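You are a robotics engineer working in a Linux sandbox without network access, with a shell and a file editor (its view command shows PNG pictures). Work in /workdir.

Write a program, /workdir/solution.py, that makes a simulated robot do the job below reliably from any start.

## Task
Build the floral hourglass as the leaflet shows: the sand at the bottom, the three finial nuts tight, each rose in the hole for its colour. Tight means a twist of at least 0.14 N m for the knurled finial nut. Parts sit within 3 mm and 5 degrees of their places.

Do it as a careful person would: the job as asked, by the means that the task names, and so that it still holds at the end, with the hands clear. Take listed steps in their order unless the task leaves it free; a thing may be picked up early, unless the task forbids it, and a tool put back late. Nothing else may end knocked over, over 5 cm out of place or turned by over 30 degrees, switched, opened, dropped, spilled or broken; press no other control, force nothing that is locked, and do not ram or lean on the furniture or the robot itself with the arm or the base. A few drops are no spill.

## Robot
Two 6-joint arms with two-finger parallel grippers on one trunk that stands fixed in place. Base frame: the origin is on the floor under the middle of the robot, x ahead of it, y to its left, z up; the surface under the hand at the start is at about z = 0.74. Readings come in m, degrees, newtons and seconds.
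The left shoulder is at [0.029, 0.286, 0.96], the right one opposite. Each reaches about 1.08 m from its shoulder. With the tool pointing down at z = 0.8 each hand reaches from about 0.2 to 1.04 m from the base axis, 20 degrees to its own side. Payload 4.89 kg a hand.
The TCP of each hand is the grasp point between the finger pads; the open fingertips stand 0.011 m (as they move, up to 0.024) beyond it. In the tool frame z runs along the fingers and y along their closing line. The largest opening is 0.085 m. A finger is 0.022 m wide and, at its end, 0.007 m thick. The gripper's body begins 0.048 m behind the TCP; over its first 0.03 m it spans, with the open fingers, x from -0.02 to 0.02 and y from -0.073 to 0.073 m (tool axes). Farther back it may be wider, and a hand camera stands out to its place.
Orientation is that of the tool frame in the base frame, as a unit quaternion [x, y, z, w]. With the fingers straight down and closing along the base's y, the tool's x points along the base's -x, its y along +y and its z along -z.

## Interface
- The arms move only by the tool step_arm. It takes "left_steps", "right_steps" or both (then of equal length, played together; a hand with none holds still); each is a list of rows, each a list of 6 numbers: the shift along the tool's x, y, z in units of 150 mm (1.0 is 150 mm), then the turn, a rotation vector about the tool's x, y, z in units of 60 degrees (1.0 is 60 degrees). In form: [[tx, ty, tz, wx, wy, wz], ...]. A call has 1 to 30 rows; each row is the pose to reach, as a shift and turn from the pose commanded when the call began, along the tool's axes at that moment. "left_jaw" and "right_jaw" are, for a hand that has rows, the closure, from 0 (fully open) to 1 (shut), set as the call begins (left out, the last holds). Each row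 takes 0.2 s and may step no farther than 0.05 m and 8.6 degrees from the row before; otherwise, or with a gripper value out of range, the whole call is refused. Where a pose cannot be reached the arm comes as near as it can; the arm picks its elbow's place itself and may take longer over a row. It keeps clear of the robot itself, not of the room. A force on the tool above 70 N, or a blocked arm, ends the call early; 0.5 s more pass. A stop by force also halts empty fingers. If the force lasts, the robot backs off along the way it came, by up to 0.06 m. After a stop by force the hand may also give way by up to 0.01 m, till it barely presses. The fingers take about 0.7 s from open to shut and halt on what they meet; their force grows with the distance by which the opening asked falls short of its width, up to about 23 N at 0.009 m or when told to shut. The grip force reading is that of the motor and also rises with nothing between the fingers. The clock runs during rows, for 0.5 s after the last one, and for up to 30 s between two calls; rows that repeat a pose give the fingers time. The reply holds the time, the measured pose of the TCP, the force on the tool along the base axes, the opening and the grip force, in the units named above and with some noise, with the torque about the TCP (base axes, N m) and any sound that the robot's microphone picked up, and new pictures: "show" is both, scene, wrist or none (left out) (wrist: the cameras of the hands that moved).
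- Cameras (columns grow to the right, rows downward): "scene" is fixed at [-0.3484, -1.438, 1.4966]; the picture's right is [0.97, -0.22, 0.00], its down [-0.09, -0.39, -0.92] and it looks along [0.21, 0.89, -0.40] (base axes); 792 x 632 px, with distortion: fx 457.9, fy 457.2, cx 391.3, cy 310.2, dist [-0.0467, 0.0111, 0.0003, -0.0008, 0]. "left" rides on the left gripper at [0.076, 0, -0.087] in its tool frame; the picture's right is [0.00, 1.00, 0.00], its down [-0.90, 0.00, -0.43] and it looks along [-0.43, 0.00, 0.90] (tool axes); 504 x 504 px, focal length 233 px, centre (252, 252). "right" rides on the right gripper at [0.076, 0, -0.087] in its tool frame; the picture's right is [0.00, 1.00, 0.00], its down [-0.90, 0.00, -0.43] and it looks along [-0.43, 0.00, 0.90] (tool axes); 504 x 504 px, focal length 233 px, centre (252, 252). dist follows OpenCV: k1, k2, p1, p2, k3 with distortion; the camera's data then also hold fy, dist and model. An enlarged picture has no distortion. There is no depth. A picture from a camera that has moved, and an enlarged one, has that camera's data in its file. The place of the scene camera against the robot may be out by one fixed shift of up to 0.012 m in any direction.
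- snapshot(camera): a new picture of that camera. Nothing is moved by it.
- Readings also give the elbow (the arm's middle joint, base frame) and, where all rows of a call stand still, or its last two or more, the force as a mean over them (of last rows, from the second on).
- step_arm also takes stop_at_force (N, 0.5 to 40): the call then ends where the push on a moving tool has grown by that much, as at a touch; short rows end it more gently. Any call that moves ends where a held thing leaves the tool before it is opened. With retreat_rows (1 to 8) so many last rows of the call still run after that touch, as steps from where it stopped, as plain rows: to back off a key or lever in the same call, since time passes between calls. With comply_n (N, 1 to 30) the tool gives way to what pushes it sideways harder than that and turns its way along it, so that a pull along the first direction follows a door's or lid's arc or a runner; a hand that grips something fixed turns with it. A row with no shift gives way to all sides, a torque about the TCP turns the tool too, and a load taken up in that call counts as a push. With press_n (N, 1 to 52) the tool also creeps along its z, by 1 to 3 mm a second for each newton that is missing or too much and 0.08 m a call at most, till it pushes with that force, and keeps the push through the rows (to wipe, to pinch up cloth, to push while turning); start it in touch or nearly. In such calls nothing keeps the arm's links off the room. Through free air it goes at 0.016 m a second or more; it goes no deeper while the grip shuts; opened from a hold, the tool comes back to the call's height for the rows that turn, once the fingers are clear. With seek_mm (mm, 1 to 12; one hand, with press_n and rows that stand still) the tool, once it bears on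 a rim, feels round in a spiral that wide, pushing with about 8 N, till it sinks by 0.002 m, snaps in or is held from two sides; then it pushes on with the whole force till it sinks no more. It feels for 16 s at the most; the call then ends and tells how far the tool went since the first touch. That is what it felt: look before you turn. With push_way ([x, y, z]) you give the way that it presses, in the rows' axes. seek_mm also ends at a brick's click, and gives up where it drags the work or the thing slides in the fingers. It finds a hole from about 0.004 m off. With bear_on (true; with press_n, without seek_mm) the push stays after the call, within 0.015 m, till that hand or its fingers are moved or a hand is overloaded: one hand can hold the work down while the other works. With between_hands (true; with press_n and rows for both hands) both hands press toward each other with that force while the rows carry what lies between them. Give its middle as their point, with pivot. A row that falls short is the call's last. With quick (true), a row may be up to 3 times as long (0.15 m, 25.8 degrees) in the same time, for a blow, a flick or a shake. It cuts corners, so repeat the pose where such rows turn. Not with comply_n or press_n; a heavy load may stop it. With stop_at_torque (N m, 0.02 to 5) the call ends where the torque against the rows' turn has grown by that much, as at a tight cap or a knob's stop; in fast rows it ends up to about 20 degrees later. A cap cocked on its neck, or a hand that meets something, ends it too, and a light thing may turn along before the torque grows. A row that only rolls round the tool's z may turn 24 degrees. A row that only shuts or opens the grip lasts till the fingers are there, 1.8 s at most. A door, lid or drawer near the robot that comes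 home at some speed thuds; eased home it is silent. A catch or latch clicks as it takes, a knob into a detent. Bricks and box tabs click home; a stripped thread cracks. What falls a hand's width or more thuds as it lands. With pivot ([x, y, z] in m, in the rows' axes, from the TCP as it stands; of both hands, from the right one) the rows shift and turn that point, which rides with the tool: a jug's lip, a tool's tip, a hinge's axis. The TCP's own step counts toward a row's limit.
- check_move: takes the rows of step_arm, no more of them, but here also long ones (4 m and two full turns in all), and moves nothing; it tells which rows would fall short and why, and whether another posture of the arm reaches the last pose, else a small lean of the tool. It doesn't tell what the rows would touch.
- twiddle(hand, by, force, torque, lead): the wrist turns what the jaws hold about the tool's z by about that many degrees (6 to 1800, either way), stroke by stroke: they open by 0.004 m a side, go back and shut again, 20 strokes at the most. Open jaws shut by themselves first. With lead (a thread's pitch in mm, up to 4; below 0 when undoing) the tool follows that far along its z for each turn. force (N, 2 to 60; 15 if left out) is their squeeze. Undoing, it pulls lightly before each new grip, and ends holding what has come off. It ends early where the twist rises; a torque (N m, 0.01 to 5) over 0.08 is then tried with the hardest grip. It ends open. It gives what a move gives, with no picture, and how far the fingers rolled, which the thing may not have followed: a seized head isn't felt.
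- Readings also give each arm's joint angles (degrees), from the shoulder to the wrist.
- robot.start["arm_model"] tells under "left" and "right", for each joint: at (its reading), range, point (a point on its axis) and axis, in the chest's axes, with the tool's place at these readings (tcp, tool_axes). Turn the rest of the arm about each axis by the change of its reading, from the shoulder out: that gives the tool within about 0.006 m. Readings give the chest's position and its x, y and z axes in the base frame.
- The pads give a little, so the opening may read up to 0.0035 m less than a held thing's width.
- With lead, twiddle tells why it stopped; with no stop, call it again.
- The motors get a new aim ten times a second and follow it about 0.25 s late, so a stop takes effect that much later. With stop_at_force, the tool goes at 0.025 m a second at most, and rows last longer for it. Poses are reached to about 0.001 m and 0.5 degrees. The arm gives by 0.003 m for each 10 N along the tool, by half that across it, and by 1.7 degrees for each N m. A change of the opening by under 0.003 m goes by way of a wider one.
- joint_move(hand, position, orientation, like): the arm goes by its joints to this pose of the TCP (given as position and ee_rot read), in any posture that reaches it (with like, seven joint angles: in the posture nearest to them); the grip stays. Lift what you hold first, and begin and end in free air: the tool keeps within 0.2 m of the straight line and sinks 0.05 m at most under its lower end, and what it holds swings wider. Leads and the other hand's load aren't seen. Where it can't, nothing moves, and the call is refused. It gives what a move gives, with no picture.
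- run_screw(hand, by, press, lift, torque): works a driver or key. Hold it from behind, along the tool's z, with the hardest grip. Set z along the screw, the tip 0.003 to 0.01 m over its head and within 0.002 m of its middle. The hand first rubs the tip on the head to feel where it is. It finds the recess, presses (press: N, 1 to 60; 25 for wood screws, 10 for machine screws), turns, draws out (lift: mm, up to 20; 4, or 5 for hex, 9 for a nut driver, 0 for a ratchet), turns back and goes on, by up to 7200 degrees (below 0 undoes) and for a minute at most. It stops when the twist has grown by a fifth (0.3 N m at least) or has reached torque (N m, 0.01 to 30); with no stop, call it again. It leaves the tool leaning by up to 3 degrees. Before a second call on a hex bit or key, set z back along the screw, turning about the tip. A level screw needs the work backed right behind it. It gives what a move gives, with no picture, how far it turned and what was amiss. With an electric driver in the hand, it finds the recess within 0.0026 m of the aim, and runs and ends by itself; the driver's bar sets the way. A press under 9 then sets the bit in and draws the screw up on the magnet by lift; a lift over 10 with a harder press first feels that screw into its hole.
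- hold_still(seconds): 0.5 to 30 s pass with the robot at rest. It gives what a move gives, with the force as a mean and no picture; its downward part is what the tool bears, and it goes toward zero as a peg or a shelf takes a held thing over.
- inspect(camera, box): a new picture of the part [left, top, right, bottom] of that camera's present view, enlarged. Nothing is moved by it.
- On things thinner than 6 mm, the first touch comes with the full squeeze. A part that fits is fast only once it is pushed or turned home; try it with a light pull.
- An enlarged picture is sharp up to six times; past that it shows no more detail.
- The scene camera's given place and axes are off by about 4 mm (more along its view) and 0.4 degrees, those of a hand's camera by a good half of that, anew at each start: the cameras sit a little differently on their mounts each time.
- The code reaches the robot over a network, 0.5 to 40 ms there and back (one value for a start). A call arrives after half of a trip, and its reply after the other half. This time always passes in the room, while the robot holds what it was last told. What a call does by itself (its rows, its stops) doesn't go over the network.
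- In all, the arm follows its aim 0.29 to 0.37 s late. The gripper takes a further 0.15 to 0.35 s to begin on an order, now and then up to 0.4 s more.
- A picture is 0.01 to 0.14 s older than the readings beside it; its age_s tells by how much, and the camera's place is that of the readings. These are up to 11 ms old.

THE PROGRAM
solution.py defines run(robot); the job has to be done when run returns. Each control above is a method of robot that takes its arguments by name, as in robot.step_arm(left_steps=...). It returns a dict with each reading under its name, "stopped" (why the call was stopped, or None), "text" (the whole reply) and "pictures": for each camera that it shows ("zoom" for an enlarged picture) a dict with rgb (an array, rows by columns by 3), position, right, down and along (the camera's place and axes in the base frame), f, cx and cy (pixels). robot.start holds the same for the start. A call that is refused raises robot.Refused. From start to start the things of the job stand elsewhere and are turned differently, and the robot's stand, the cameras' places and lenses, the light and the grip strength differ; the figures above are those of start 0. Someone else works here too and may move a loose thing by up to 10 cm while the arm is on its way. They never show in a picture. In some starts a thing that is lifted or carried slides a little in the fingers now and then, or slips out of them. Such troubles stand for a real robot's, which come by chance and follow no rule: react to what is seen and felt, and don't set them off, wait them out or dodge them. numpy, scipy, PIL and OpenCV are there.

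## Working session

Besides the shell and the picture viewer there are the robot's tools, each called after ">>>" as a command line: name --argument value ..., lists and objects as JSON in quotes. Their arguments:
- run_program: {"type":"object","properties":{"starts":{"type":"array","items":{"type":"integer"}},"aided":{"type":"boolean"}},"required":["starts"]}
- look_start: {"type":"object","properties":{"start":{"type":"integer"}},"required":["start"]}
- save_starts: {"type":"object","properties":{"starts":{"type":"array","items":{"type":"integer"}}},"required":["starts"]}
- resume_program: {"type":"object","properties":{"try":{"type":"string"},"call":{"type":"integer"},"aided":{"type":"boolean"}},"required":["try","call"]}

Start 0 reads:
clock: 0.0
left_position: [0.6552, 0.1449, 0.9976]
left_ee_rot: [0.0, 1.0, 0.0, 0.0]
left_wrist_force: [0.2, -0.6, 0.0]
left_wrist_torque: [-0.02, 0.03, 0.01]
left_finger_gap: 0.0851
left_finger_force: 0.1
left_joint angles: [13.0, 23.0, 0.0, 83.6, 106.6, 90.0, 13.0]
left_elbow: [0.2189, 0.3748, 1.3513]
right_position: [0.6357, -0.3207, 1.0413]
right_ee_rot: [0.0, 1.0, 0.0, 0.0]
right_wrist_force: [-0.9, -0.2, 0.1]
right_wrist_torque: [0.02, -0.01, 0.01]
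right_finger_gap: 0.085
right_finger_force: 0.1
right_joint angles: [-3.5, 11.9, 0.0, 91.7, 103.7, 90.0, -3.4]
right_elbow: [0.1484, -0.4187, 1.3759]
chest position: [0.0, 0.0001, 0.96]
chest axes: [[1.0, -0.0002, 0.0], [0.0002, 1.0, 0.0], [0.0, 0.0, 1.0]]
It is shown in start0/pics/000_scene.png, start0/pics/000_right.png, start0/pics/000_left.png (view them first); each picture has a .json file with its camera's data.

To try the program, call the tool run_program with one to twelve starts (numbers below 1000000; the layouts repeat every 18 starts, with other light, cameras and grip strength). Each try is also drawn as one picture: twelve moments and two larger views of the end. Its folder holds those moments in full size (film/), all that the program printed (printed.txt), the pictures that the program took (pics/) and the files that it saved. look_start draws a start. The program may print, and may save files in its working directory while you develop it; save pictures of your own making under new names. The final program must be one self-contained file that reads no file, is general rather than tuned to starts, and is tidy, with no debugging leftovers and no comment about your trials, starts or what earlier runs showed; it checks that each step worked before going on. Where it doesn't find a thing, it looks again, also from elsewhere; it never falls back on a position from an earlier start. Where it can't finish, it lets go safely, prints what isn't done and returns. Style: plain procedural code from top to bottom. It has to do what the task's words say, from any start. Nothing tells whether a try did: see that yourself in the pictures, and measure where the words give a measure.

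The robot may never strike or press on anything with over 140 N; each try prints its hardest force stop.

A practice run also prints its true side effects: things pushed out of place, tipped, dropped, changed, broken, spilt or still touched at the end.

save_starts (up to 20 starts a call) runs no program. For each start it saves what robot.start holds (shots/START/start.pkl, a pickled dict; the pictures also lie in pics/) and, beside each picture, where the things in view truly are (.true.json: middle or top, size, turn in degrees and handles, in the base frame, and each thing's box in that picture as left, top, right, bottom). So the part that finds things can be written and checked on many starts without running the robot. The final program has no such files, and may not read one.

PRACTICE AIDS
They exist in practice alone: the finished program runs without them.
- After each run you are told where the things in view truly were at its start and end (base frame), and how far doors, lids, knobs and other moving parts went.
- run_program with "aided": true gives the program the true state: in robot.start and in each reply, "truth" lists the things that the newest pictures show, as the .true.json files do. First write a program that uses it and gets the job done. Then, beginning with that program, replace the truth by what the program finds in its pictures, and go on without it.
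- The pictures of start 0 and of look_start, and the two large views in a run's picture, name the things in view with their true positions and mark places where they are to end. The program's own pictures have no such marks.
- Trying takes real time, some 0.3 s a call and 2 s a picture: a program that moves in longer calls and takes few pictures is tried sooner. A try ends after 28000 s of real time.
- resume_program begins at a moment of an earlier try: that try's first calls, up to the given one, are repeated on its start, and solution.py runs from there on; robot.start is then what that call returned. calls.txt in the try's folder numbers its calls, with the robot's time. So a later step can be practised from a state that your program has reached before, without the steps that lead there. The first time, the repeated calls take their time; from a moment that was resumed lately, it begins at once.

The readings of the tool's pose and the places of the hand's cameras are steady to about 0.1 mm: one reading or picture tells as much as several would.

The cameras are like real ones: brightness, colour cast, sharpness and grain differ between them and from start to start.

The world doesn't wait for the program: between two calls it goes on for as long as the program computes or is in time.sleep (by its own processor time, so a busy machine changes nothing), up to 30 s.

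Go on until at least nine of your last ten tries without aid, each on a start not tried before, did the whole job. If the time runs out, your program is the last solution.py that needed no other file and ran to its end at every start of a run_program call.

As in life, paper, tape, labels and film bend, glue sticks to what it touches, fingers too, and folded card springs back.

```bash
cd /workdir; ls -laR . | head -50; cat start0/pics/*.json; nproc; free -g
```

```text
.:
total 16
drwxr-xr-x  4 agent agent 4096 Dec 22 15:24 .
drwxr-xr-x 22 root  root  4096 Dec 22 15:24 ..
drwxr-xr-x  2 agent agent 4096 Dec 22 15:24 pics
drwxr-xr-x  3 agent agent 4096 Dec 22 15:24 start0

./pics:
total 8
drwxr-xr-x 2 agent agent 4096 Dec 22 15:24 .
drwxr-xr-x 4 agent agent 4096 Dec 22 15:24 ..

./start0:
total 12
drwxr-xr-x 3 agent agent 4096 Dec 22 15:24 .
drwxr-xr-x 4 agent agent 4096 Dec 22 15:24 ..
drwxr-xr-x 2 agent agent 4096 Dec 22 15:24 pics

./start0/pics:
total 1256
drwxr-xr-x 2 agent agent   4096 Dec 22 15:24 .
drwxr-xr-x 3 agent agent   4096 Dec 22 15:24 ..
-rw-r--r-- 1 agent agent    183 Jan  1  1970 000_left.json
-rw-r--r-- 1 agent agent 347468 Jan  1  1970 000_left.png
-rw-r--r-- 1 agent agent    197 Jan  1  1970 000_right.json
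-rw-r--r-- 1 agent agent 314195 Jan  1  1970 000_right.png
-rw-r--r-- 1 agent agent    276 Jan  1  1970 000_scene.json
-rw-r--r-- 1 agent agent 598550 Jan  1  1970 000_scene.png
{"position": [0.58, 0.1451, 1.0835], "right": [0.0005, 1.0, -0.001], "down": [0.9028, 0.0, 0.43], "along": [0.43, -0.001, -0.9028], "f": 232.8, "cx": 252.0, "cy": 252.0, "age_s": 0.1}{"position": [0.5596, -0.3206, 1.1282], "right": [0.0002, 1.0, -0.0009], "down": [0.9027, 0.0001, 0.4303], "along": [0.4303, -0.0008, -0.9027], "f": 232.8, "cx": 252.0, "cy": 252.0, "age_s": 0.082}{"position": [-0.3484, -1.438, 1.4966], "right": [0.9744, -0.2247, 0.0], "down": [-0.089, -0.386, -0.9182], "along": [0.2064, 0.8947, -0.3961], "f": 457.9, "cx": 391.3, "cy": 310.2, "fy": 457.2, "dist": [-0.0467, 0.0111, 0.0003, -0.0008, 0], "model": "radial", "age_s": 0.087}2
               total        used        free      shared  buff/cache   available
Mem:               3           0           3           0           0           3
Swap:              0           0           0
```

View /workdir/start0/pics/000_scene.png

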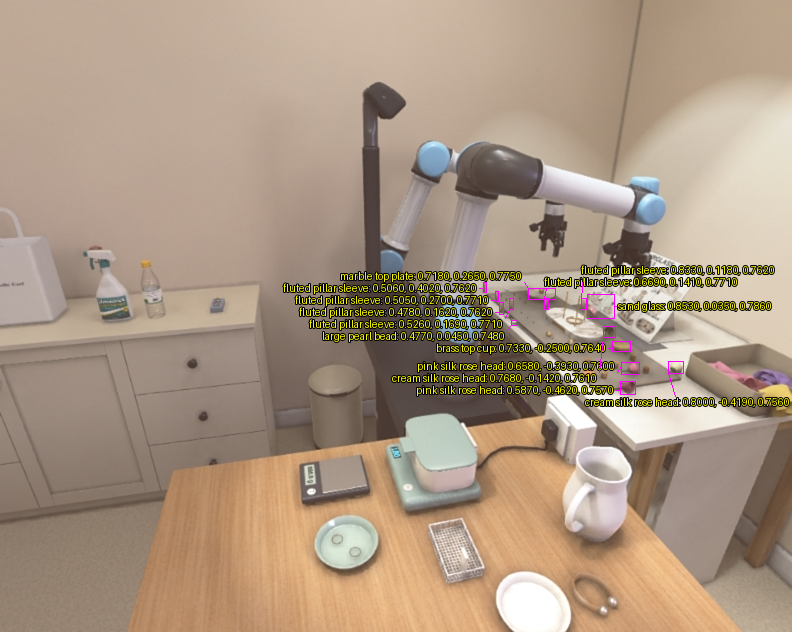

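View /workdir/start0/pics/000_right.png

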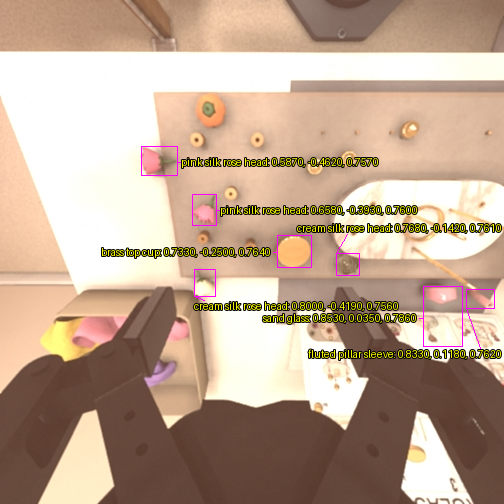

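View /workdir/start0/pics/000_left.png

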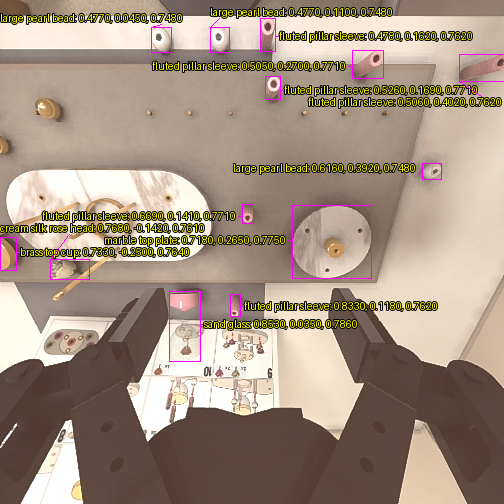

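>>> save_starts --starts '[0,1,2,3,4,5,6,7,8,9,10,11,12,13,14,15,16,17]'

```text
shots/0: start.pkl, pics/000_scene.true.json, pics/000_right.true.json, pics/000_left.true.json
shots/1: start.pkl, pics/000_scene.true.json, pics/000_right.true.json, pics/000_left.true.json
shots/2: start.pkl, pics/000_scene.true.json, pics/000_right.true.json, pics/000_left.true.json
shots/3: start.pkl, pics/000_scene.true.json, pics/000_right.true.json, pics/000_left.true.json
shots/4: start.pkl, pics/000_scene.true.json, pics/000_right.true.json, pics/000_left.true.json
shots/5: start.pkl, pics/000_scene.true.json, pics/000_right.true.json, pics/000_left.true.json
shots/6: start.pkl, pics/000_scene.true.json, pics/000_right.true.json, pics/000_left.true.json
shots/7: start.pkl, pics/000_scene.true.json, pics/000_right.true.json, pics/000_left.true.json
shots/8: start.pkl, pics/000_scene.true.json, pics/000_right.true.json, pics/000_left.true.json
shots/9: start.pkl, pics/000_scene.true.json, pics/000_right.true.json, pics/000_left.true.json
shots/10: start.pkl, pics/000_scene.true.json, pics/000_right.true.json, pics/000_left.true.json
shots/11: start.pkl, pics/000_scene.true.json, pics/000_right.true.json, pics/000_left.true.json
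shots/12: start.pkl, pics/000_scene.true.json, pics/000_right.true.json, pics/000_left.true.json
shots/13: start.pkl, pics/000_scene.true.json, pics/000_right.true.json, pics/000_left.true.json
shots/14: start.pkl, pics/000_scene.true.json, pics/000_right.true.json, pics/000_left.true.json
shots/15: start.pkl, pics/000_scene.true.json, pics/000_right.true.json, pics/000_left.true.json
shots/16: start.pkl, pics/000_scene.true.json, pics/000_right.true.json, pics/000_left.true.json
shots/17: start.pkl, pics/000_scene.true.json, pics/000_right.true.json, pics/000_left.true.json
```

```bash
cd /workdir; ls -R shots | head -40; cat shots/0/pics/*.true.json; python3 -c "
import pickle
s=pickle.load(open('shots/0/start.pkl','rb'))
for k,v in s.items():
    if k=='pictures':
        for c,p in v.items(): print(c,{a:(b if a!='rgb' else b.shape) for a,b in p.items()})
    else: print(k,v)
"
```

```text
shots:
0
1
10
11
12
13
14
15
16
17
2
3
4
5
6
7
8
9

shots/0:
pics
start.pkl

shots/0/pics:
000_left.json
000_left.png
000_left.true.json
000_right.json
000_right.png
000_right.true.json
000_scene.json
000_scene.png
000_scene.true.json

shots/1:
pics
start.pkl

shots/1/pics:
{"time_s": 0.0, "things": [{"name": "sand glass", "centre": [0.853, 0.035, 0.786], "size": [0.05, 0.05, 0.104], "yaw": 133.0, "tilt": 59, "foot_top_z": [0.73, 0.842], "box": [169, 291, 200, 361]}, {"name": "brass top cup", "centre": [0.733, -0.25, 0.764], "size": [0.058, 0.058, 0.01], "yaw": -90.0, "tilt": 0, "foot_top_z": [0.759, 0.769], "box": [0, 237, 16, 270]}, {"name": "fluted pillar sleeve", "centre": [0.526, 0.169, 0.771], "size": [0.014, 0.014, 0.045], "yaw": 177.0, "tilt": 0, "foot_top_z": [0.749, 0.794], "box": [265, 76, 280, 99]}, {"name": "fluted pillar sleeve", "centre": [0.505, 0.27, 0.771], "size":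 [0.014, 0.014, 0.045], "yaw": -62.0, "tilt": 0, "foot_top_z": [0.749, 0.794], "box": [352, 50, 383, 78]}, {"name": "large pearl bead", "centre": [0.477, 0.045, 0.748], "size": [0.021, 0.02, 0.017], "yaw": 52.0, "tilt": 0, "foot_top_z": [0.74, 0.757], "box": [151, 27, 171, 52]}, {"name": "fluted pillar sleeve", "centre": [0.478, 0.162, 0.762], "size": [0.014, 0.014, 0.045], "yaw": -20.0, "tilt": 0, "foot_top_z": [0.74, 0.785], "box": [260, 18, 275, 51]}, {"name": "fluted pillar sleeve", "centre": [0.669, 0.141, 0.771], "size": [0.014, 0.014, 0.045], "yaw": -13.0, "tilt": 0, "foot_top_z": [0.749, 0.794], "box": [242, 204, 253, 223]}, {"name": "large pearl bead", "centre": [0.616, 0.392, 0.748], "size": [0.021, 0.02, 0.017], "yaw": 71.0, "tilt": 180, "foot_top_z": [0.74, 0.757], "box": [422, 163, 441, 179]}, {"name": "fluted pillar sleeve", "centre": [0.833, 0.118, 0.762], "size": [0.014, 0.014, 0.045], "yaw": -72.0, "tilt": 0, "foot_top_z": [0.74, 0.785], "box": [230, 294, 240, 316]}, {"name": "fluted pillar sleeve", "centre": [0.506, 0.402, 0.762], "size": [0.014, 0.014, 0.045], "yaw": -80.0, "tilt": 0, "foot_top_z": [0.74, 0.785], "box": [459, 54, 504, 81]}, {"name": "large pearl bead", "centre": [0.477, 0.11, 0.748], "size": [0.021, 0.02, 0.017], "yaw": -132.0, "tilt": 0, "foot_top_z": [0.74, 0.757], "box": [210, 27, 229, 52]}, {"name": "marble top plate", "centre": [0.718, 0.265, 0.775], "size": [0.116, 0.116, 0.028], "yaw": -90.0, "tilt": 0, "foot_top_z": [0.761, 0.789], "box": [292, 205, 371, 278]}, {"name": "pink silk rose head", "centre": [0.658, -0.393, 0.76], "size": [0.04, 0.04, 0.049], "yaw": 40.0, "tilt": 65, "foot_top_z": [0.724, 0.796]}, {"name": "cream silk rose head", "centre": [0.768, -0.142, 0.761], "size": [0.04, 0.04, 0.049], "yaw": -123.0, "tilt": 64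, "foot_top_z": [0.73, 0.791], "box": [50, 259, 89, 279]}, {"name": "pink silk rose head", "centre": [0.587, -0.462, 0.757], "size": [0.04, 0.04, 0.049], "yaw": -178.0, "tilt": 80, "foot_top_z": [0.728, 0.785]}, {"name": "cream silk rose head", "centre": [0.8, -0.419, 0.756], "size": [0.04, 0.04, 0.049], "yaw": -70.0, "tilt": 79, "foot_top_z": [0.727, 0.785]}]}{"time_s": 0.0, "things": [{"name": "sand glass", "centre": [0.853, 0.035, 0.786], "size": [0.05, 0.05, 0.104], "yaw": 133.0, "tilt": 59, "foot_top_z": [0.73, 0.842], "box": [423, 286, 462, 346]}, {"name": "brass top cup", "centre": [0.733, -0.25, 0.764], "size": [0.058, 0.058, 0.01], "yaw": -90.0, "tilt": 0, "foot_top_z": [0.759, 0.769], "box": [277, 235, 311, 267]}, {"name": "fluted pillar sleeve", "centre": [0.526, 0.169, 0.771], "size": [0.014, 0.014, 0.045], "yaw": 177.0, "tilt": 0, "foot_top_z": [0.749, 0.794]}, {"name": "fluted pillar sleeve", "centre": [0.505, 0.27, 0.771], "size": [0.014, 0.014, 0.045], "yaw": -62.0, "tilt": 0, "foot_top_z": [0.749, 0.794]}, {"name": "large pearl bead", "centre": [0.477, 0.045, 0.748], "size": [0.021, 0.02, 0.017], "yaw": 52.0, "tilt": 0, "foot_top_z": [0.74, 0.757]}, {"name": "fluted pillar sleeve", "centre": [0.478, 0.162, 0.762], "size": [0.014, 0.014, 0.045], "yaw": -20.0, "tilt": 0, "foot_top_z": [0.74, 0.785]}, {"name": "fluted pillar sleeve", "centre": [0.669, 0.141, 0.771], "size": [0.014, 0.014, 0.045], "yaw": -13.0, "tilt": 0, "foot_top_z": [0.749, 0.794]}, {"name": "large pearl bead", "centre": [0.616, 0.392, 0.748], "size": [0.021, 0.02, 0.017], "yaw": 71.0, "tilt": 180, "foot_top_z": [0.74, 0.757]}, {"name": "fluted pillar sleeve", "centre": [0.833, 0.118, 0.762], "size": [0.014, 0.014, 0.045], "yaw": -72.0, "tilt": 0, "foot_top_z": [0.74, 0.785], "box": [466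, 289, 494, 308]}, {"name": "fluted pillar sleeve", "centre": [0.506, 0.402, 0.762], "size": [0.014, 0.014, 0.045], "yaw": -80.0, "tilt": 0, "foot_top_z": [0.74, 0.785]}, {"name": "large pearl bead", "centre": [0.477, 0.11, 0.748], "size": [0.021, 0.02, 0.017], "yaw": -132.0, "tilt": 0, "foot_top_z": [0.74, 0.757]}, {"name": "marble top plate", "centre": [0.718, 0.265, 0.775], "size": [0.116, 0.116, 0.028], "yaw": -90.0, "tilt": 0, "foot_top_z": [0.761, 0.789]}, {"name": "pink silk rose head", "centre": [0.658, -0.393, 0.76], "size": [0.04, 0.04, 0.049], "yaw": 40.0, "tilt": 65, "foot_top_z": [0.724, 0.796], "box": [192, 194, 216, 225]}, {"name": "cream silk rose head", "centre": [0.768, -0.142, 0.761], "size": [0.04, 0.04, 0.049], "yaw": -123.0, "tilt": 64, "foot_top_z": [0.73, 0.791], "box": [336, 253, 359, 275]}, {"name": "pink silk rose head", "centre": [0.587, -0.462, 0.757], "size": [0.04, 0.04, 0.049], "yaw": -178.0, "tilt": 80, "foot_top_z": [0.728, 0.785], "box": [141, 146, 177, 175]}, {"name": "cream silk rose head", "centre": [0.8, -0.419, 0.756], "size": [0.04, 0.04, 0.049], "yaw": -70.0, "tilt": 79, "foot_top_z": [0.727, 0.785], "box": [194, 269, 215, 296]}]}{"time_s": 0.0, "things": [{"name": "sand glass", "centre": [0.853, 0.035, 0.786], "size": [0.05, 0.05, 0.104], "yaw": 133.0, "tilt": 59, "foot_top_z": [0.73, 0.842], "box": [587, 294, 614, 318]}, {"name": "brass top cup", "centre": [0.733, -0.25, 0.764], "size": [0.058, 0.058, 0.01], "yaw": -90.0, "tilt": 0, "foot_top_z": [0.759, 0.769], "box": [612, 341, 630, 351]}, {"name": "fluted pillar sleeve", "centre": [0.526, 0.169, 0.771], "size": [0.014, 0.014, 0.045], "yaw": 177.0, "tilt": 0, "foot_top_z": [0.749, 0.794], "box": [509, 298, 513, 309]}, {"name": "fluted pillar sleeve", "centre": [0.505, 0.27, 0.771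], "size": [0.014, 0.014, 0.045], "yaw": -62.0, "tilt": 0, "foot_top_z": [0.749, 0.794], "box": [495, 291, 498, 301]}, {"name": "large pearl bead", "centre": [0.477, 0.045, 0.748], "size": [0.021, 0.02, 0.017], "yaw": 52.0, "tilt": 0, "foot_top_z": [0.74, 0.757], "box": [511, 320, 517, 325]}, {"name": "fluted pillar sleeve", "centre": [0.478, 0.162, 0.762], "size": [0.014, 0.014, 0.045], "yaw": -20.0, "tilt": 0, "foot_top_z": [0.74, 0.785], "box": [499, 302, 503, 314]}, {"name": "fluted pillar sleeve", "centre": [0.669, 0.141, 0.771], "size": [0.014, 0.014, 0.045], "yaw": -13.0, "tilt": 0, "foot_top_z": [0.749, 0.794], "box": [544, 298, 548, 309]}, {"name": "large pearl bead", "centre": [0.616, 0.392, 0.748], "size": [0.021, 0.02, 0.017], "yaw": 71.0, "tilt": 180, "foot_top_z": [0.74, 0.757]}, {"name": "fluted pillar sleeve", "centre": [0.833, 0.118, 0.762], "size": [0.014, 0.014, 0.045], "yaw": -72.0, "tilt": 0, "foot_top_z": [0.74, 0.785], "box": [581, 298, 586, 309]}, {"name": "fluted pillar sleeve", "centre": [0.506, 0.402, 0.762], "size": [0.014, 0.014, 0.045], "yaw": -80.0, "tilt": 0, "foot_top_z": [0.74, 0.785], "box": [483, 282, 486, 292]}, {"name": "large pearl bead", "centre": [0.477, 0.11, 0.748], "size": [0.021, 0.02, 0.017], "yaw": -132.0, "tilt": 0, "foot_top_z": [0.74, 0.757]}, {"name": "marble top plate", "centre": [0.718, 0.265, 0.775], "size": [0.116, 0.116, 0.028], "yaw": -90.0, "tilt": 0, "foot_top_z": [0.761, 0.789], "box": [528, 288, 555, 299]}, {"name": "pink silk rose head", "centre": [0.658, -0.393, 0.76], "size": [0.04, 0.04, 0.049], "yaw": 40.0, "tilt": 65, "foot_top_z": [0.724, 0.796], "box": [621, 362, 639, 374]}, {"name": "cream silk rose head", "centre": [0.768, -0.142, 0.761], "size": [0.04, 0.04, 0.049], "yaw": -123.0, "tilt": 64, "foot_top_z":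 [0.73, 0.791], "box": [603, 326, 615, 337]}, {"name": "pink silk rose head", "centre": [0.587, -0.462, 0.757], "size": [0.04, 0.04, 0.049], "yaw": -178.0, "tilt": 80, "foot_top_z": [0.728, 0.785], "box": [620, 381, 635, 394]}, {"name": "cream silk rose head", "centre": [0.8, -0.419, 0.756], "size": [0.04, 0.04, 0.049], "yaw": -70.0, "tilt": 79, "foot_top_z": [0.727, 0.785], "box": [668, 361, 683, 373]}]}stopped None
text clock: 0.0
left_position: [0.6552, 0.1449, 0.9976]
left_ee_rot: [0.0, 1.0, 0.0, 0.0]
left_wrist_force: [0.2, -0.6, 0.0]
left_wrist_torque: [-0.02, 0.03, 0.01]
left_finger_gap: 0.0851
left_finger_force: 0.1
left_joint angles: [13.0, 23.0, 0.0, 83.6, 106.6, 90.0, 13.0]
left_elbow: [0.2189, 0.3748, 1.3513]
right_position: [0.6357, -0.3207, 1.0413]
right_ee_rot: [0.0, 1.0, 0.0, 0.0]
right_wrist_force: [-0.9, -0.2, 0.1]
right_wrist_torque: [0.02, -0.01, 0.01]
right_finger_gap: 0.085
right_finger_force: 0.1
right_joint angles: [-3.5, 11.9, 0.0, 91.7, 103.7, 90.0, -3.4]
right_elbow: [0.1484, -0.4187, 1.3759]
chest position: [0.0, 0.0001, 0.96]
chest axes: [[1.0, -0.0002, 0.0], [0.0002, 1.0, 0.0], [0.0, 0.0, 1.0]]
clock 0.0
left_position [0.6552, 0.1449, 0.9976]
left_ee_rot [0.0, 1.0, 0.0, 0.0]
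left_wrist_force [0.2, -0.6, 0.0]
left_wrist_torque [-0.02, 0.03, 0.01]
left_finger_gap 0.0851
left_finger_force 0.1
left_joint angles [13.0, 23.0, 0.0, 83.6, 106.6, 90.0, 13.0]
left_elbow [0.2189, 0.3748, 1.3513]
right_position [0.6357, -0.3207, 1.0413]
right_ee_rot [0.0, 1.0, 0.0, 0.0]
right_wrist_force [-0.9, -0.2, 0.1]
right_wrist_torque [0.02, -0.01, 0.01]
right_finger_gap 0.085
right_finger_force 0.1
right_joint angles [-3.5, 11.9, 0.0, 91.7, 103.7, 90.0, -3.4]
right_elbow [0.1484, -0.4187, 1.3759]
chest position [0.0, 0.0001, 0.96]
chest axes [[1.0, -0.0002, 0.0], [0.0002, 1.0, 0.0], [0.0, 0.0, 1.0]]
scene {'position': array([-0.3484, -1.438 ,  1.4966]), 'right': array([ 0.9744, -0.2247,  0.    ]), 'down': array([-0.089 , -0.386 , -0.9182]), 'along': array([ 0.2064,  0.8947, -0.3961]), 'f': 457.9, 'cx': 391.3, 'cy': 310.2, 'fy': 457.2, 'dist': array([-0.0467,  0.0111,  0.0003, -0.0008,  0.    ]), 'model': 'radial', 'age_s': 0.087, 'rgb': (632, 792, 3)}
right {'position': array([ 0.5596, -0.3206,  1.1282]), 'right': array([ 2.e-04,  1.e+00, -9.e-04]), 'down': array([9.027e-01, 1.000e-04, 4.303e-01]), 'along': array([ 4.303e-01, -8.000e-04, -9.027e-01]), 'f': 232.8, 'cx': 252.0, 'cy': 252.0, 'age_s': 0.082, 'rgb': (504, 504, 3)}
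left {'position': array([0.58  , 0.1451, 1.0835]), 'right': array([ 5.e-04,  1.e+00, -1.e-03]), 'down': array([0.9028, 0.    , 0.43  ]), 'along': array([ 0.43  , -0.001 , -0.9028]), 'f': 232.8, 'cx': 252.0, 'cy': 252.0, 'age_s': 0.1, 'rgb': (504, 504, 3)}
arm_model {'left': {'at': [12.99, 22.98, 0.0, 83.59, 106.58, 89.99, 12.98], 'range': [[-170.0, 170.0], [-95.0, 112.0], [0.0, 0.0], [2.0, 164.0], [-66.0, 273.0], [-170.0, 170.0], [-175.0, 175.0]], 'point': [[0.06, 0.42, 0.0], [0.029, 0.2855, 0.0], [0.029, 0.2855, 0.0], [0.2201, 0.3759, 0.3913], [0.5862, 0.2914, 0.2795], [0.5577, 0.1676, 0.2795], [0.6551, 0.1451, 0.1795]], 'axis': [[0.0, 0.0, -1.0], [0.2248, 0.9744, 0.0], [0.0, 0.0, 0.0], [0.2248, 0.9744, 0.0], [-0.2248, -0.9744, 0.0], [0.9744, -0.2248, 0.0002], [-0.0001, 0.0003, 1.0]], 'slides': [False, False, False, False, False, False, False], 'tcp': [0.6551, 0.1451, 0.0374], 'tool_axes': [[-1.0, 0.0002, -0.0001], [0.0002, 1.0, -0.0003], [0.0001, -0.0003, -1.0]]}, 'right': {'at': [-3.46, 11.92, 0.0, 91.73, 103.66, 90.01, -3.45], 'range': [[-170.0, 170.0], [-95.0, 112.0], [0.0, 0.0], [2.0, 164.0], [-66.0, 273.0], [-170.0, 170.0], [-175.0, 175.0]], 'point': [[0.06, -0.42, 0.0], [0.0683, -0.2823, 0.0], [0.0683, -0.2823, 0.0], [0.148, -0.4183, 0.4158], [0.5283, -0.4413, 0.3233], [0.5359, -0.3145, 0.3233], [0.6358, -0.3206, 0.2233]], 'axis': [[0.0, 0.0, 1.0], [0.0604, 0.9982, 0.0], [0.0, 0.0, 0.0], [0.0604, 0.9982, 0.0], [-0.0604, -0.9982, 0.0], [-0.9982, 0.0604, -0.0001], [0.0001, -0.0001, -1.0]], 'slides': [False, False, False, False, False, False, False], 'tcp': [0.6358, -0.3206, 0.0813], 'tool_axes': [[-1.0, 0.0003, -0.0001], [0.0003, 1.0, -0.0001], [0.0001, -0.0001, -1.0]]}}
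```

```bash
cd /workdir; cat > truthsum.py <<'E'
import json,sys,pickle
for s in map(int,sys.argv[1:]):
    T={}
    for c in ['scene','left','right']:
        for t in json.load(open(f'shots/{s}/pics/000_{c}.true.json'))['things']:
            T[(t['name'],tuple(t.get('centre',t.get('top'))))]=t
    st=pickle.load(open(f'shots/{s}/start.pkl','rb'))
    print('START',s,st['left_position'],st['right_position'],st['pictures']['scene']['position'],st['pictures']['scene']['f'],st['chest position'])
    for k in sorted(T):
        t=T[k]; print('  ',{a:b for a,b in t.items() if a not in('box','foot_top_z')})
E
python3 truthsum.py 1 2 3 4 5 | cut -c1-200
python3 -c "
from PIL import Image
ims=[]
for s in range(6):
    a=[Image.open(f'shots/{s}/pics/000_{c}.png') for c in ['right','left']]
    ims+=a
W=Image.new('RGB',(504*4,504*3))
for i,m in enumerate(ims): W.paste(m,(504*(i%4),504*(i//4)))
W.save('m.png')
"
```

```text
START 1 [0.6106, 0.2441, 1.002] [0.7122, -0.3744, 1.0239] [-0.4699 -1.3971  1.5573] 441.6 [-0.0001, -0.0001, 0.9599]
   {'name': 'brass top cup', 'centre': [0.733, -0.25, 0.764], 'size': [0.058, 0.058, 0.01], 'yaw': -90.0, 'tilt': 0}
   {'name': 'cream silk rose head', 'centre': [0.624, -0.373, 0.76], 'size': [0.04, 0.04, 0.049], 'yaw': 95.0, 'tilt': 65}
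   {'name': 'cream silk rose head', 'centre': [0.708, -0.479, 0.752], 'size': [0.04, 0.04, 0.049], 'yaw': -84.0, 'tilt': 64}
   {'name': 'fluted pillar sleeve', 'centre': [0.462, 0.185, 0.762], 'size': [0.014, 0.014, 0.045], 'yaw': 52.0, 'tilt': 0}
   {'name': 'fluted pillar sleeve', 'centre': [0.468, 0.247, 0.762], 'size': [0.014, 0.014, 0.045], 'yaw': -63.0, 'tilt': 0}
   {'name': 'fluted pillar sleeve', 'centre': [0.479, 0.34, 0.762], 'size': [0.014, 0.014, 0.045], 'yaw': 13.0, 'tilt': 0}
   {'name': 'fluted pillar sleeve', 'centre': [0.573, 0.153, 0.771], 'size': [0.014, 0.014, 0.045], 'yaw': -45.0, 'tilt': 0}
   {'name': 'fluted pillar sleeve', 'centre': [0.583, 0.062, 0.771], 'size': [0.014, 0.014, 0.045], 'yaw': -152.0, 'tilt': 0}
   {'name': 'fluted pillar sleeve', 'centre': [0.644, 0.168, 0.771], 'size': [0.014, 0.014, 0.045], 'yaw': 84.0, 'tilt': 0}
   {'name': 'large pearl bead', 'centre': [0.467, 0.049, 0.748], 'size': [0.021, 0.02, 0.017], 'yaw': 33.0, 'tilt': 0}
   {'name': 'large pearl bead', 'centre': [0.484, -0.005, 0.748], 'size': [0.021, 0.02, 0.017], 'yaw': -6.0, 'tilt': 0}
   {'name': 'large pearl bead', 'centre': [0.512, 0.101, 0.757], 'size': [0.021, 0.02, 0.017], 'yaw': 75.0, 'tilt': 0}
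   {'name': 'marble top plate', 'centre': [0.718, 0.265, 0.775], 'size': [0.116, 0.116, 0.028], 'yaw': -90.0, 'tilt': 0}
   {'name': 'pink silk rose head', 'centre': [0.548, -0.435, 0.76], 'size': [0.04, 0.04, 0.049], 'yaw': -36.0, 'tilt': 65}
   {'name': 'pink silk rose head', 'centre': [0.749, -0.418, 0.773], 'size': [0.04, 0.04, 0.049], 'yaw': 46.0, 'tilt': 180}
   {'name': 'sand glass', 'centre': [0.845, 0.139, 0.791], 'size': [0.05, 0.05, 0.104], 'yaw': -91.0, 'tilt': 49}
START 2 [0.673, 0.331, 1.0634] [0.6041, -0.2211, 1.0913] [-0.2577 -1.9608  2.164 ] 709.1 [-0.0001, 0.0001, 0.9601]
   {'name': 'brass top cup', 'centre': [0.733, -0.25, 0.764], 'size': [0.058, 0.058, 0.01], 'yaw': -90.0, 'tilt': 0}
   {'name': 'cream silk rose head', 'centre': [0.489, -0.087, 0.751], 'size': [0.04, 0.04, 0.049], 'yaw': -102.0, 'tilt': 65}
   {'name': 'cream silk rose head', 'centre': [0.642, -0.471, 0.756], 'size': [0.04, 0.04, 0.049], 'yaw': -134.0, 'tilt': 78}
   {'name': 'fluted pillar sleeve', 'centre': [0.483, 0.192, 0.762], 'size': [0.014, 0.014, 0.045], 'yaw': 60.0, 'tilt': 0}
   {'name': 'fluted pillar sleeve', 'centre': [0.539, 0.011, 0.771], 'size': [0.014, 0.014, 0.045], 'yaw': -77.0, 'tilt': 0}
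   {'name': 'fluted pillar sleeve', 'centre': [0.626, 0.386, 0.762], 'size': [0.014, 0.014, 0.045], 'yaw': -20.0, 'tilt': 0}
   {'name': 'fluted pillar sleeve', 'centre': [0.643, 0.122, 0.771], 'size': [0.014, 0.014, 0.045], 'yaw': -110.0, 'tilt': 0}
   {'name': 'fluted pillar sleeve', 'centre': [0.7, 0.382, 0.762], 'size': [0.014, 0.014, 0.045], 'yaw': -149.0, 'tilt': 0}
   {'name': 'fluted pillar sleeve', 'centre': [0.712, 0.156, 0.771], 'size': [0.014, 0.014, 0.045], 'yaw': -134.0, 'tilt': 0}
   {'name': 'large pearl bead', 'centre': [0.462, 0.237, 0.748], 'size': [0.021, 0.02, 0.017], 'yaw': -27.0, 'tilt': 180}
   {'name': 'large pearl bead', 'centre': [0.485, 0.322, 0.748], 'size': [0.021, 0.02, 0.017], 'yaw': 65.0, 'tilt': 0}
   {'name': 'large pearl bead', 'centre': [0.547, -0.034, 0.757], 'size': [0.021, 0.02, 0.017], 'yaw': 151.0, 'tilt': 0}
   {'name': 'marble top plate', 'centre': [0.718, 0.265, 0.775], 'size': [0.116, 0.116, 0.028], 'yaw': -90.0, 'tilt': 0}
   {'name': 'pink silk rose head', 'centre': [0.465, -0.342, 0.75], 'size': [0.04, 0.04, 0.049], 'yaw': -40.0, 'tilt': 67}
   {'name': 'pink silk rose head', 'centre': [0.742, -0.346, 0.76], 'size': [0.04, 0.04, 0.049], 'yaw': -35.0, 'tilt': 65}
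   {'name': 'sand glass', 'centre': [0.851, 0.033, 0.794], 'size': [0.05, 0.05, 0.104], 'yaw': -155.0, 'tilt': 43}
START 3 [0.6269, 0.2925, 1.0319] [0.5343, -0.1688, 1.087] [-0.2748 -1.3578  1.7366] 484.0 [-0.0001, 0.0001, 0.9601]
   {'name': 'brass top cup', 'centre': [0.533, -0.25, 0.764], 'size': [0.058, 0.058, 0.01], 'yaw': -90.0, 'tilt': 0}
   {'name': 'cream silk rose head', 'centre': [0.404, -0.275, 0.761], 'size': [0.04, 0.04, 0.049], 'yaw': -73.0, 'tilt': 64}
   {'name': 'cream silk rose head', 'centre': [0.506, -0.512, 0.752], 'size': [0.04, 0.04, 0.049], 'yaw': 15.0, 'tilt': 64}
   {'name': 'fluted pillar sleeve', 'centre': [0.285, 0.302, 0.762], 'size': [0.014, 0.014, 0.045], 'yaw': 60.0, 'tilt': 0}
   {'name': 'fluted pillar sleeve', 'centre': [0.318, 0.159, 0.771], 'size': [0.014, 0.014, 0.045], 'yaw': 107.0, 'tilt': 0}
   {'name': 'fluted pillar sleeve', 'centre': [0.332, 0.225, 0.771], 'size': [0.014, 0.014, 0.045], 'yaw': 25.0, 'tilt': 0}
   {'name': 'fluted pillar sleeve', 'centre': [0.36, 0.353, 0.771], 'size': [0.014, 0.014, 0.045], 'yaw': 160.0, 'tilt': 0}
   {'name': 'fluted pillar sleeve', 'centre': [0.368, -0.009, 0.771], 'size': [0.014, 0.014, 0.045], 'yaw': -114.0, 'tilt': 0}
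   {'name': 'fluted pillar sleeve', 'centre': [0.439, 0.442, 0.762], 'size': [0.014, 0.014, 0.045], 'yaw': 158.0, 'tilt': 0}
   {'name': 'large pearl bead', 'centre': [0.279, -0.13, 0.748], 'size': [0.021, 0.02, 0.017], 'yaw': -75.0, 'tilt': 0}
   {'name': 'large pearl bead', 'centre': [0.329, -0.291, 0.757], 'size': [0.021, 0.02, 0.017], 'yaw': -3.0, 'tilt': 0}
   {'name': 'large pearl bead', 'centre': [0.581, 0.057, 0.757], 'size': [0.021, 0.02, 0.017], 'yaw': -151.0, 'tilt': 0}
   {'name': 'marble top plate', 'centre': [0.518, 0.265, 0.775], 'size': [0.116, 0.116, 0.028], 'yaw': -90.0, 'tilt': 0}
   {'name': 'pink silk rose head', 'centre': [0.379, -0.049, 0.76], 'size': [0.04, 0.04, 0.049], 'yaw': -178.0, 'tilt': 65}
   {'name': 'pink silk rose head', 'centre': [0.573, -0.332, 0.76], 'size': [0.04, 0.04, 0.049], 'yaw': 91.0, 'tilt': 65}
   {'name': 'sand glass', 'centre': [0.58, 0.147, 0.801], 'size': [0.05, 0.05, 0.104], 'yaw': -172.0, 'tilt': 0}
START 4 [0.7, 0.2253, 1.0018] [0.6269, -0.3218, 1.04] [-0.4601 -1.2441  1.7811] 462.9 [-0.0, 0.0, 0.9599]
   {'name': 'brass top cup', 'centre': [0.733, -0.25, 0.764], 'size': [0.058, 0.058, 0.01], 'yaw': -90.0, 'tilt': 0}
   {'name': 'cream silk rose head', 'centre': [0.801, -0.365, 0.756], 'size': [0.04, 0.04, 0.049], 'yaw': -39.0, 'tilt': 77}
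   {'name': 'cream silk rose head', 'centre': [0.801, -0.151, 0.756], 'size': [0.04, 0.04, 0.049], 'yaw': -54.0, 'tilt': 78}
   {'name': 'fluted pillar sleeve', 'centre': [0.474, 0.116, 0.746], 'size': [0.014, 0.014, 0.045], 'yaw': 100.0, 'tilt': 90}
   {'name': 'fluted pillar sleeve', 'centre': [0.55, 0.048, 0.771], 'size': [0.014, 0.014, 0.045], 'yaw': 67.0, 'tilt': 0}
   {'name': 'fluted pillar sleeve', 'centre': [0.574, 0.283, 0.771], 'size': [0.014, 0.014, 0.045], 'yaw': -56.0, 'tilt': 0}
   {'name': 'fluted pillar sleeve', 'centre': [0.584, 0.093, 0.771], 'size': [0.014, 0.014, 0.045], 'yaw': 165.0, 'tilt': 0}
   {'name': 'fluted pillar sleeve', 'centre': [0.588, 0.027, 0.771], 'size': [0.014, 0.014, 0.045], 'yaw': 100.0, 'tilt': 0}
   {'name': 'fluted pillar sleeve', 'centre': [0.81, 0.01, 0.762], 'size': [0.014, 0.014, 0.045], 'yaw': 107.0, 'tilt': 0}
   {'name': 'large pearl bead', 'centre': [0.515, -0.264, 0.757], 'size': [0.021, 0.02, 0.017], 'yaw': 42.0, 'tilt': 0}
   {'name': 'large pearl bead', 'centre': [0.677, 0.179, 0.757], 'size': [0.021, 0.02, 0.017], 'yaw': 139.0, 'tilt': 0}
   {'name': 'large pearl bead', 'centre': [0.835, 0.312, 0.748], 'size': [0.021, 0.02, 0.017], 'yaw': -95.0, 'tilt': 180}
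   {'name': 'marble top plate', 'centre': [0.718, 0.265, 0.775], 'size': [0.116, 0.116, 0.028], 'yaw': -90.0, 'tilt': 0}
   {'name': 'pink silk rose head', 'centre': [0.51, -0.47, 0.752], 'size': [0.04, 0.04, 0.049], 'yaw': -84.0, 'tilt': 64}
   {'name': 'pink silk rose head', 'centre': [0.725, -0.4, 0.76], 'size': [0.04, 0.04, 0.049], 'yaw': -57.0, 'tilt': 65}
   {'name': 'sand glass', 'centre': [0.617, 0.154, 0.801], 'size': [0.05, 0.05, 0.104], 'yaw': -179.0, 'tilt': 0}
START 5 [0.5341, 0.1702, 1.0649] [0.5542, -0.2818, 1.0766] [ 0.0359 -1.4432  2.1639] 580.0 [0.0, 0.0001, 0.96]
   {'name': 'brass top cup', 'centre': [0.733, -0.25, 0.764], 'size': [0.058, 0.058, 0.01], 'yaw': -90.0, 'tilt': 0}
   {'name': 'cream silk rose head', 'centre': [0.471, -0.434, 0.764], 'size': [0.04, 0.04, 0.049], 'yaw': 75.0, 'tilt': 180}
   {'name': 'cream silk rose head', 'centre': [0.81, -0.106, 0.751], 'size': [0.04, 0.04, 0.049], 'yaw': 143.0, 'tilt': 65}
   {'name': 'fluted pillar sleeve', 'centre': [0.466, 0.363, 0.762], 'size': [0.014, 0.014, 0.045], 'yaw': 121.0, 'tilt': 0}
   {'name': 'fluted pillar sleeve', 'centre': [0.503, 0.156, 0.771], 'size': [0.014, 0.014, 0.045], 'yaw': -64.0, 'tilt': 0}
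   {'name': 'fluted pillar sleeve', 'centre': [0.504, 0.092, 0.771], 'size': [0.014, 0.014, 0.045], 'yaw': 55.0, 'tilt': 0}
   {'name': 'fluted pillar sleeve', 'centre': [0.558, 0.386, 0.762], 'size': [0.014, 0.014, 0.045], 'yaw': 65.0, 'tilt': 0}
   {'name': 'fluted pillar sleeve', 'centre': [0.589, 0.053, 0.771], 'size': [0.014, 0.014, 0.045], 'yaw': 15.0, 'tilt': 0}
   {'name': 'fluted pillar sleeve', 'centre': [0.668, 0.379, 0.762], 'size': [0.014, 0.014, 0.045], 'yaw': 107.0, 'tilt': 0}
   {'name': 'large pearl bead', 'centre': [0.461, -0.146, 0.748], 'size': [0.021, 0.02, 0.017], 'yaw': -128.0, 'tilt': 0}
   {'name': 'large pearl bead', 'centre': [0.511, 0.308, 0.757], 'size': [0.021, 0.02, 0.017], 'yaw': -66.0, 'tilt': 0}
   {'name': 'large pearl bead', 'centre': [0.878, 0.193, 0.748], 'size': [0.021, 0.02, 0.017], 'yaw': -88.0, 'tilt': 0}
   {'name': 'marble top plate', 'centre': [0.718, 0.265, 0.775], 'size': [0.116, 0.116, 0.028], 'yaw': -90.0, 'tilt': 0}
   {'name': 'pink silk rose head', 'centre': [0.521, -0.298, 0.761], 'size': [0.04, 0.04, 0.049], 'yaw': -172.0, 'tilt': 64}
   {'name': 'pink silk rose head', 'centre': [0.892, -0.36, 0.751], 'size': [0.04, 0.04, 0.049], 'yaw': -119.0, 'tilt': 65}
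   {'name': 'sand glass', 'centre': [0.849, 0.112, 0.795], 'size': [0.05, 0.05, 0.104], 'yaw': -155.0, 'tilt': 40}
```

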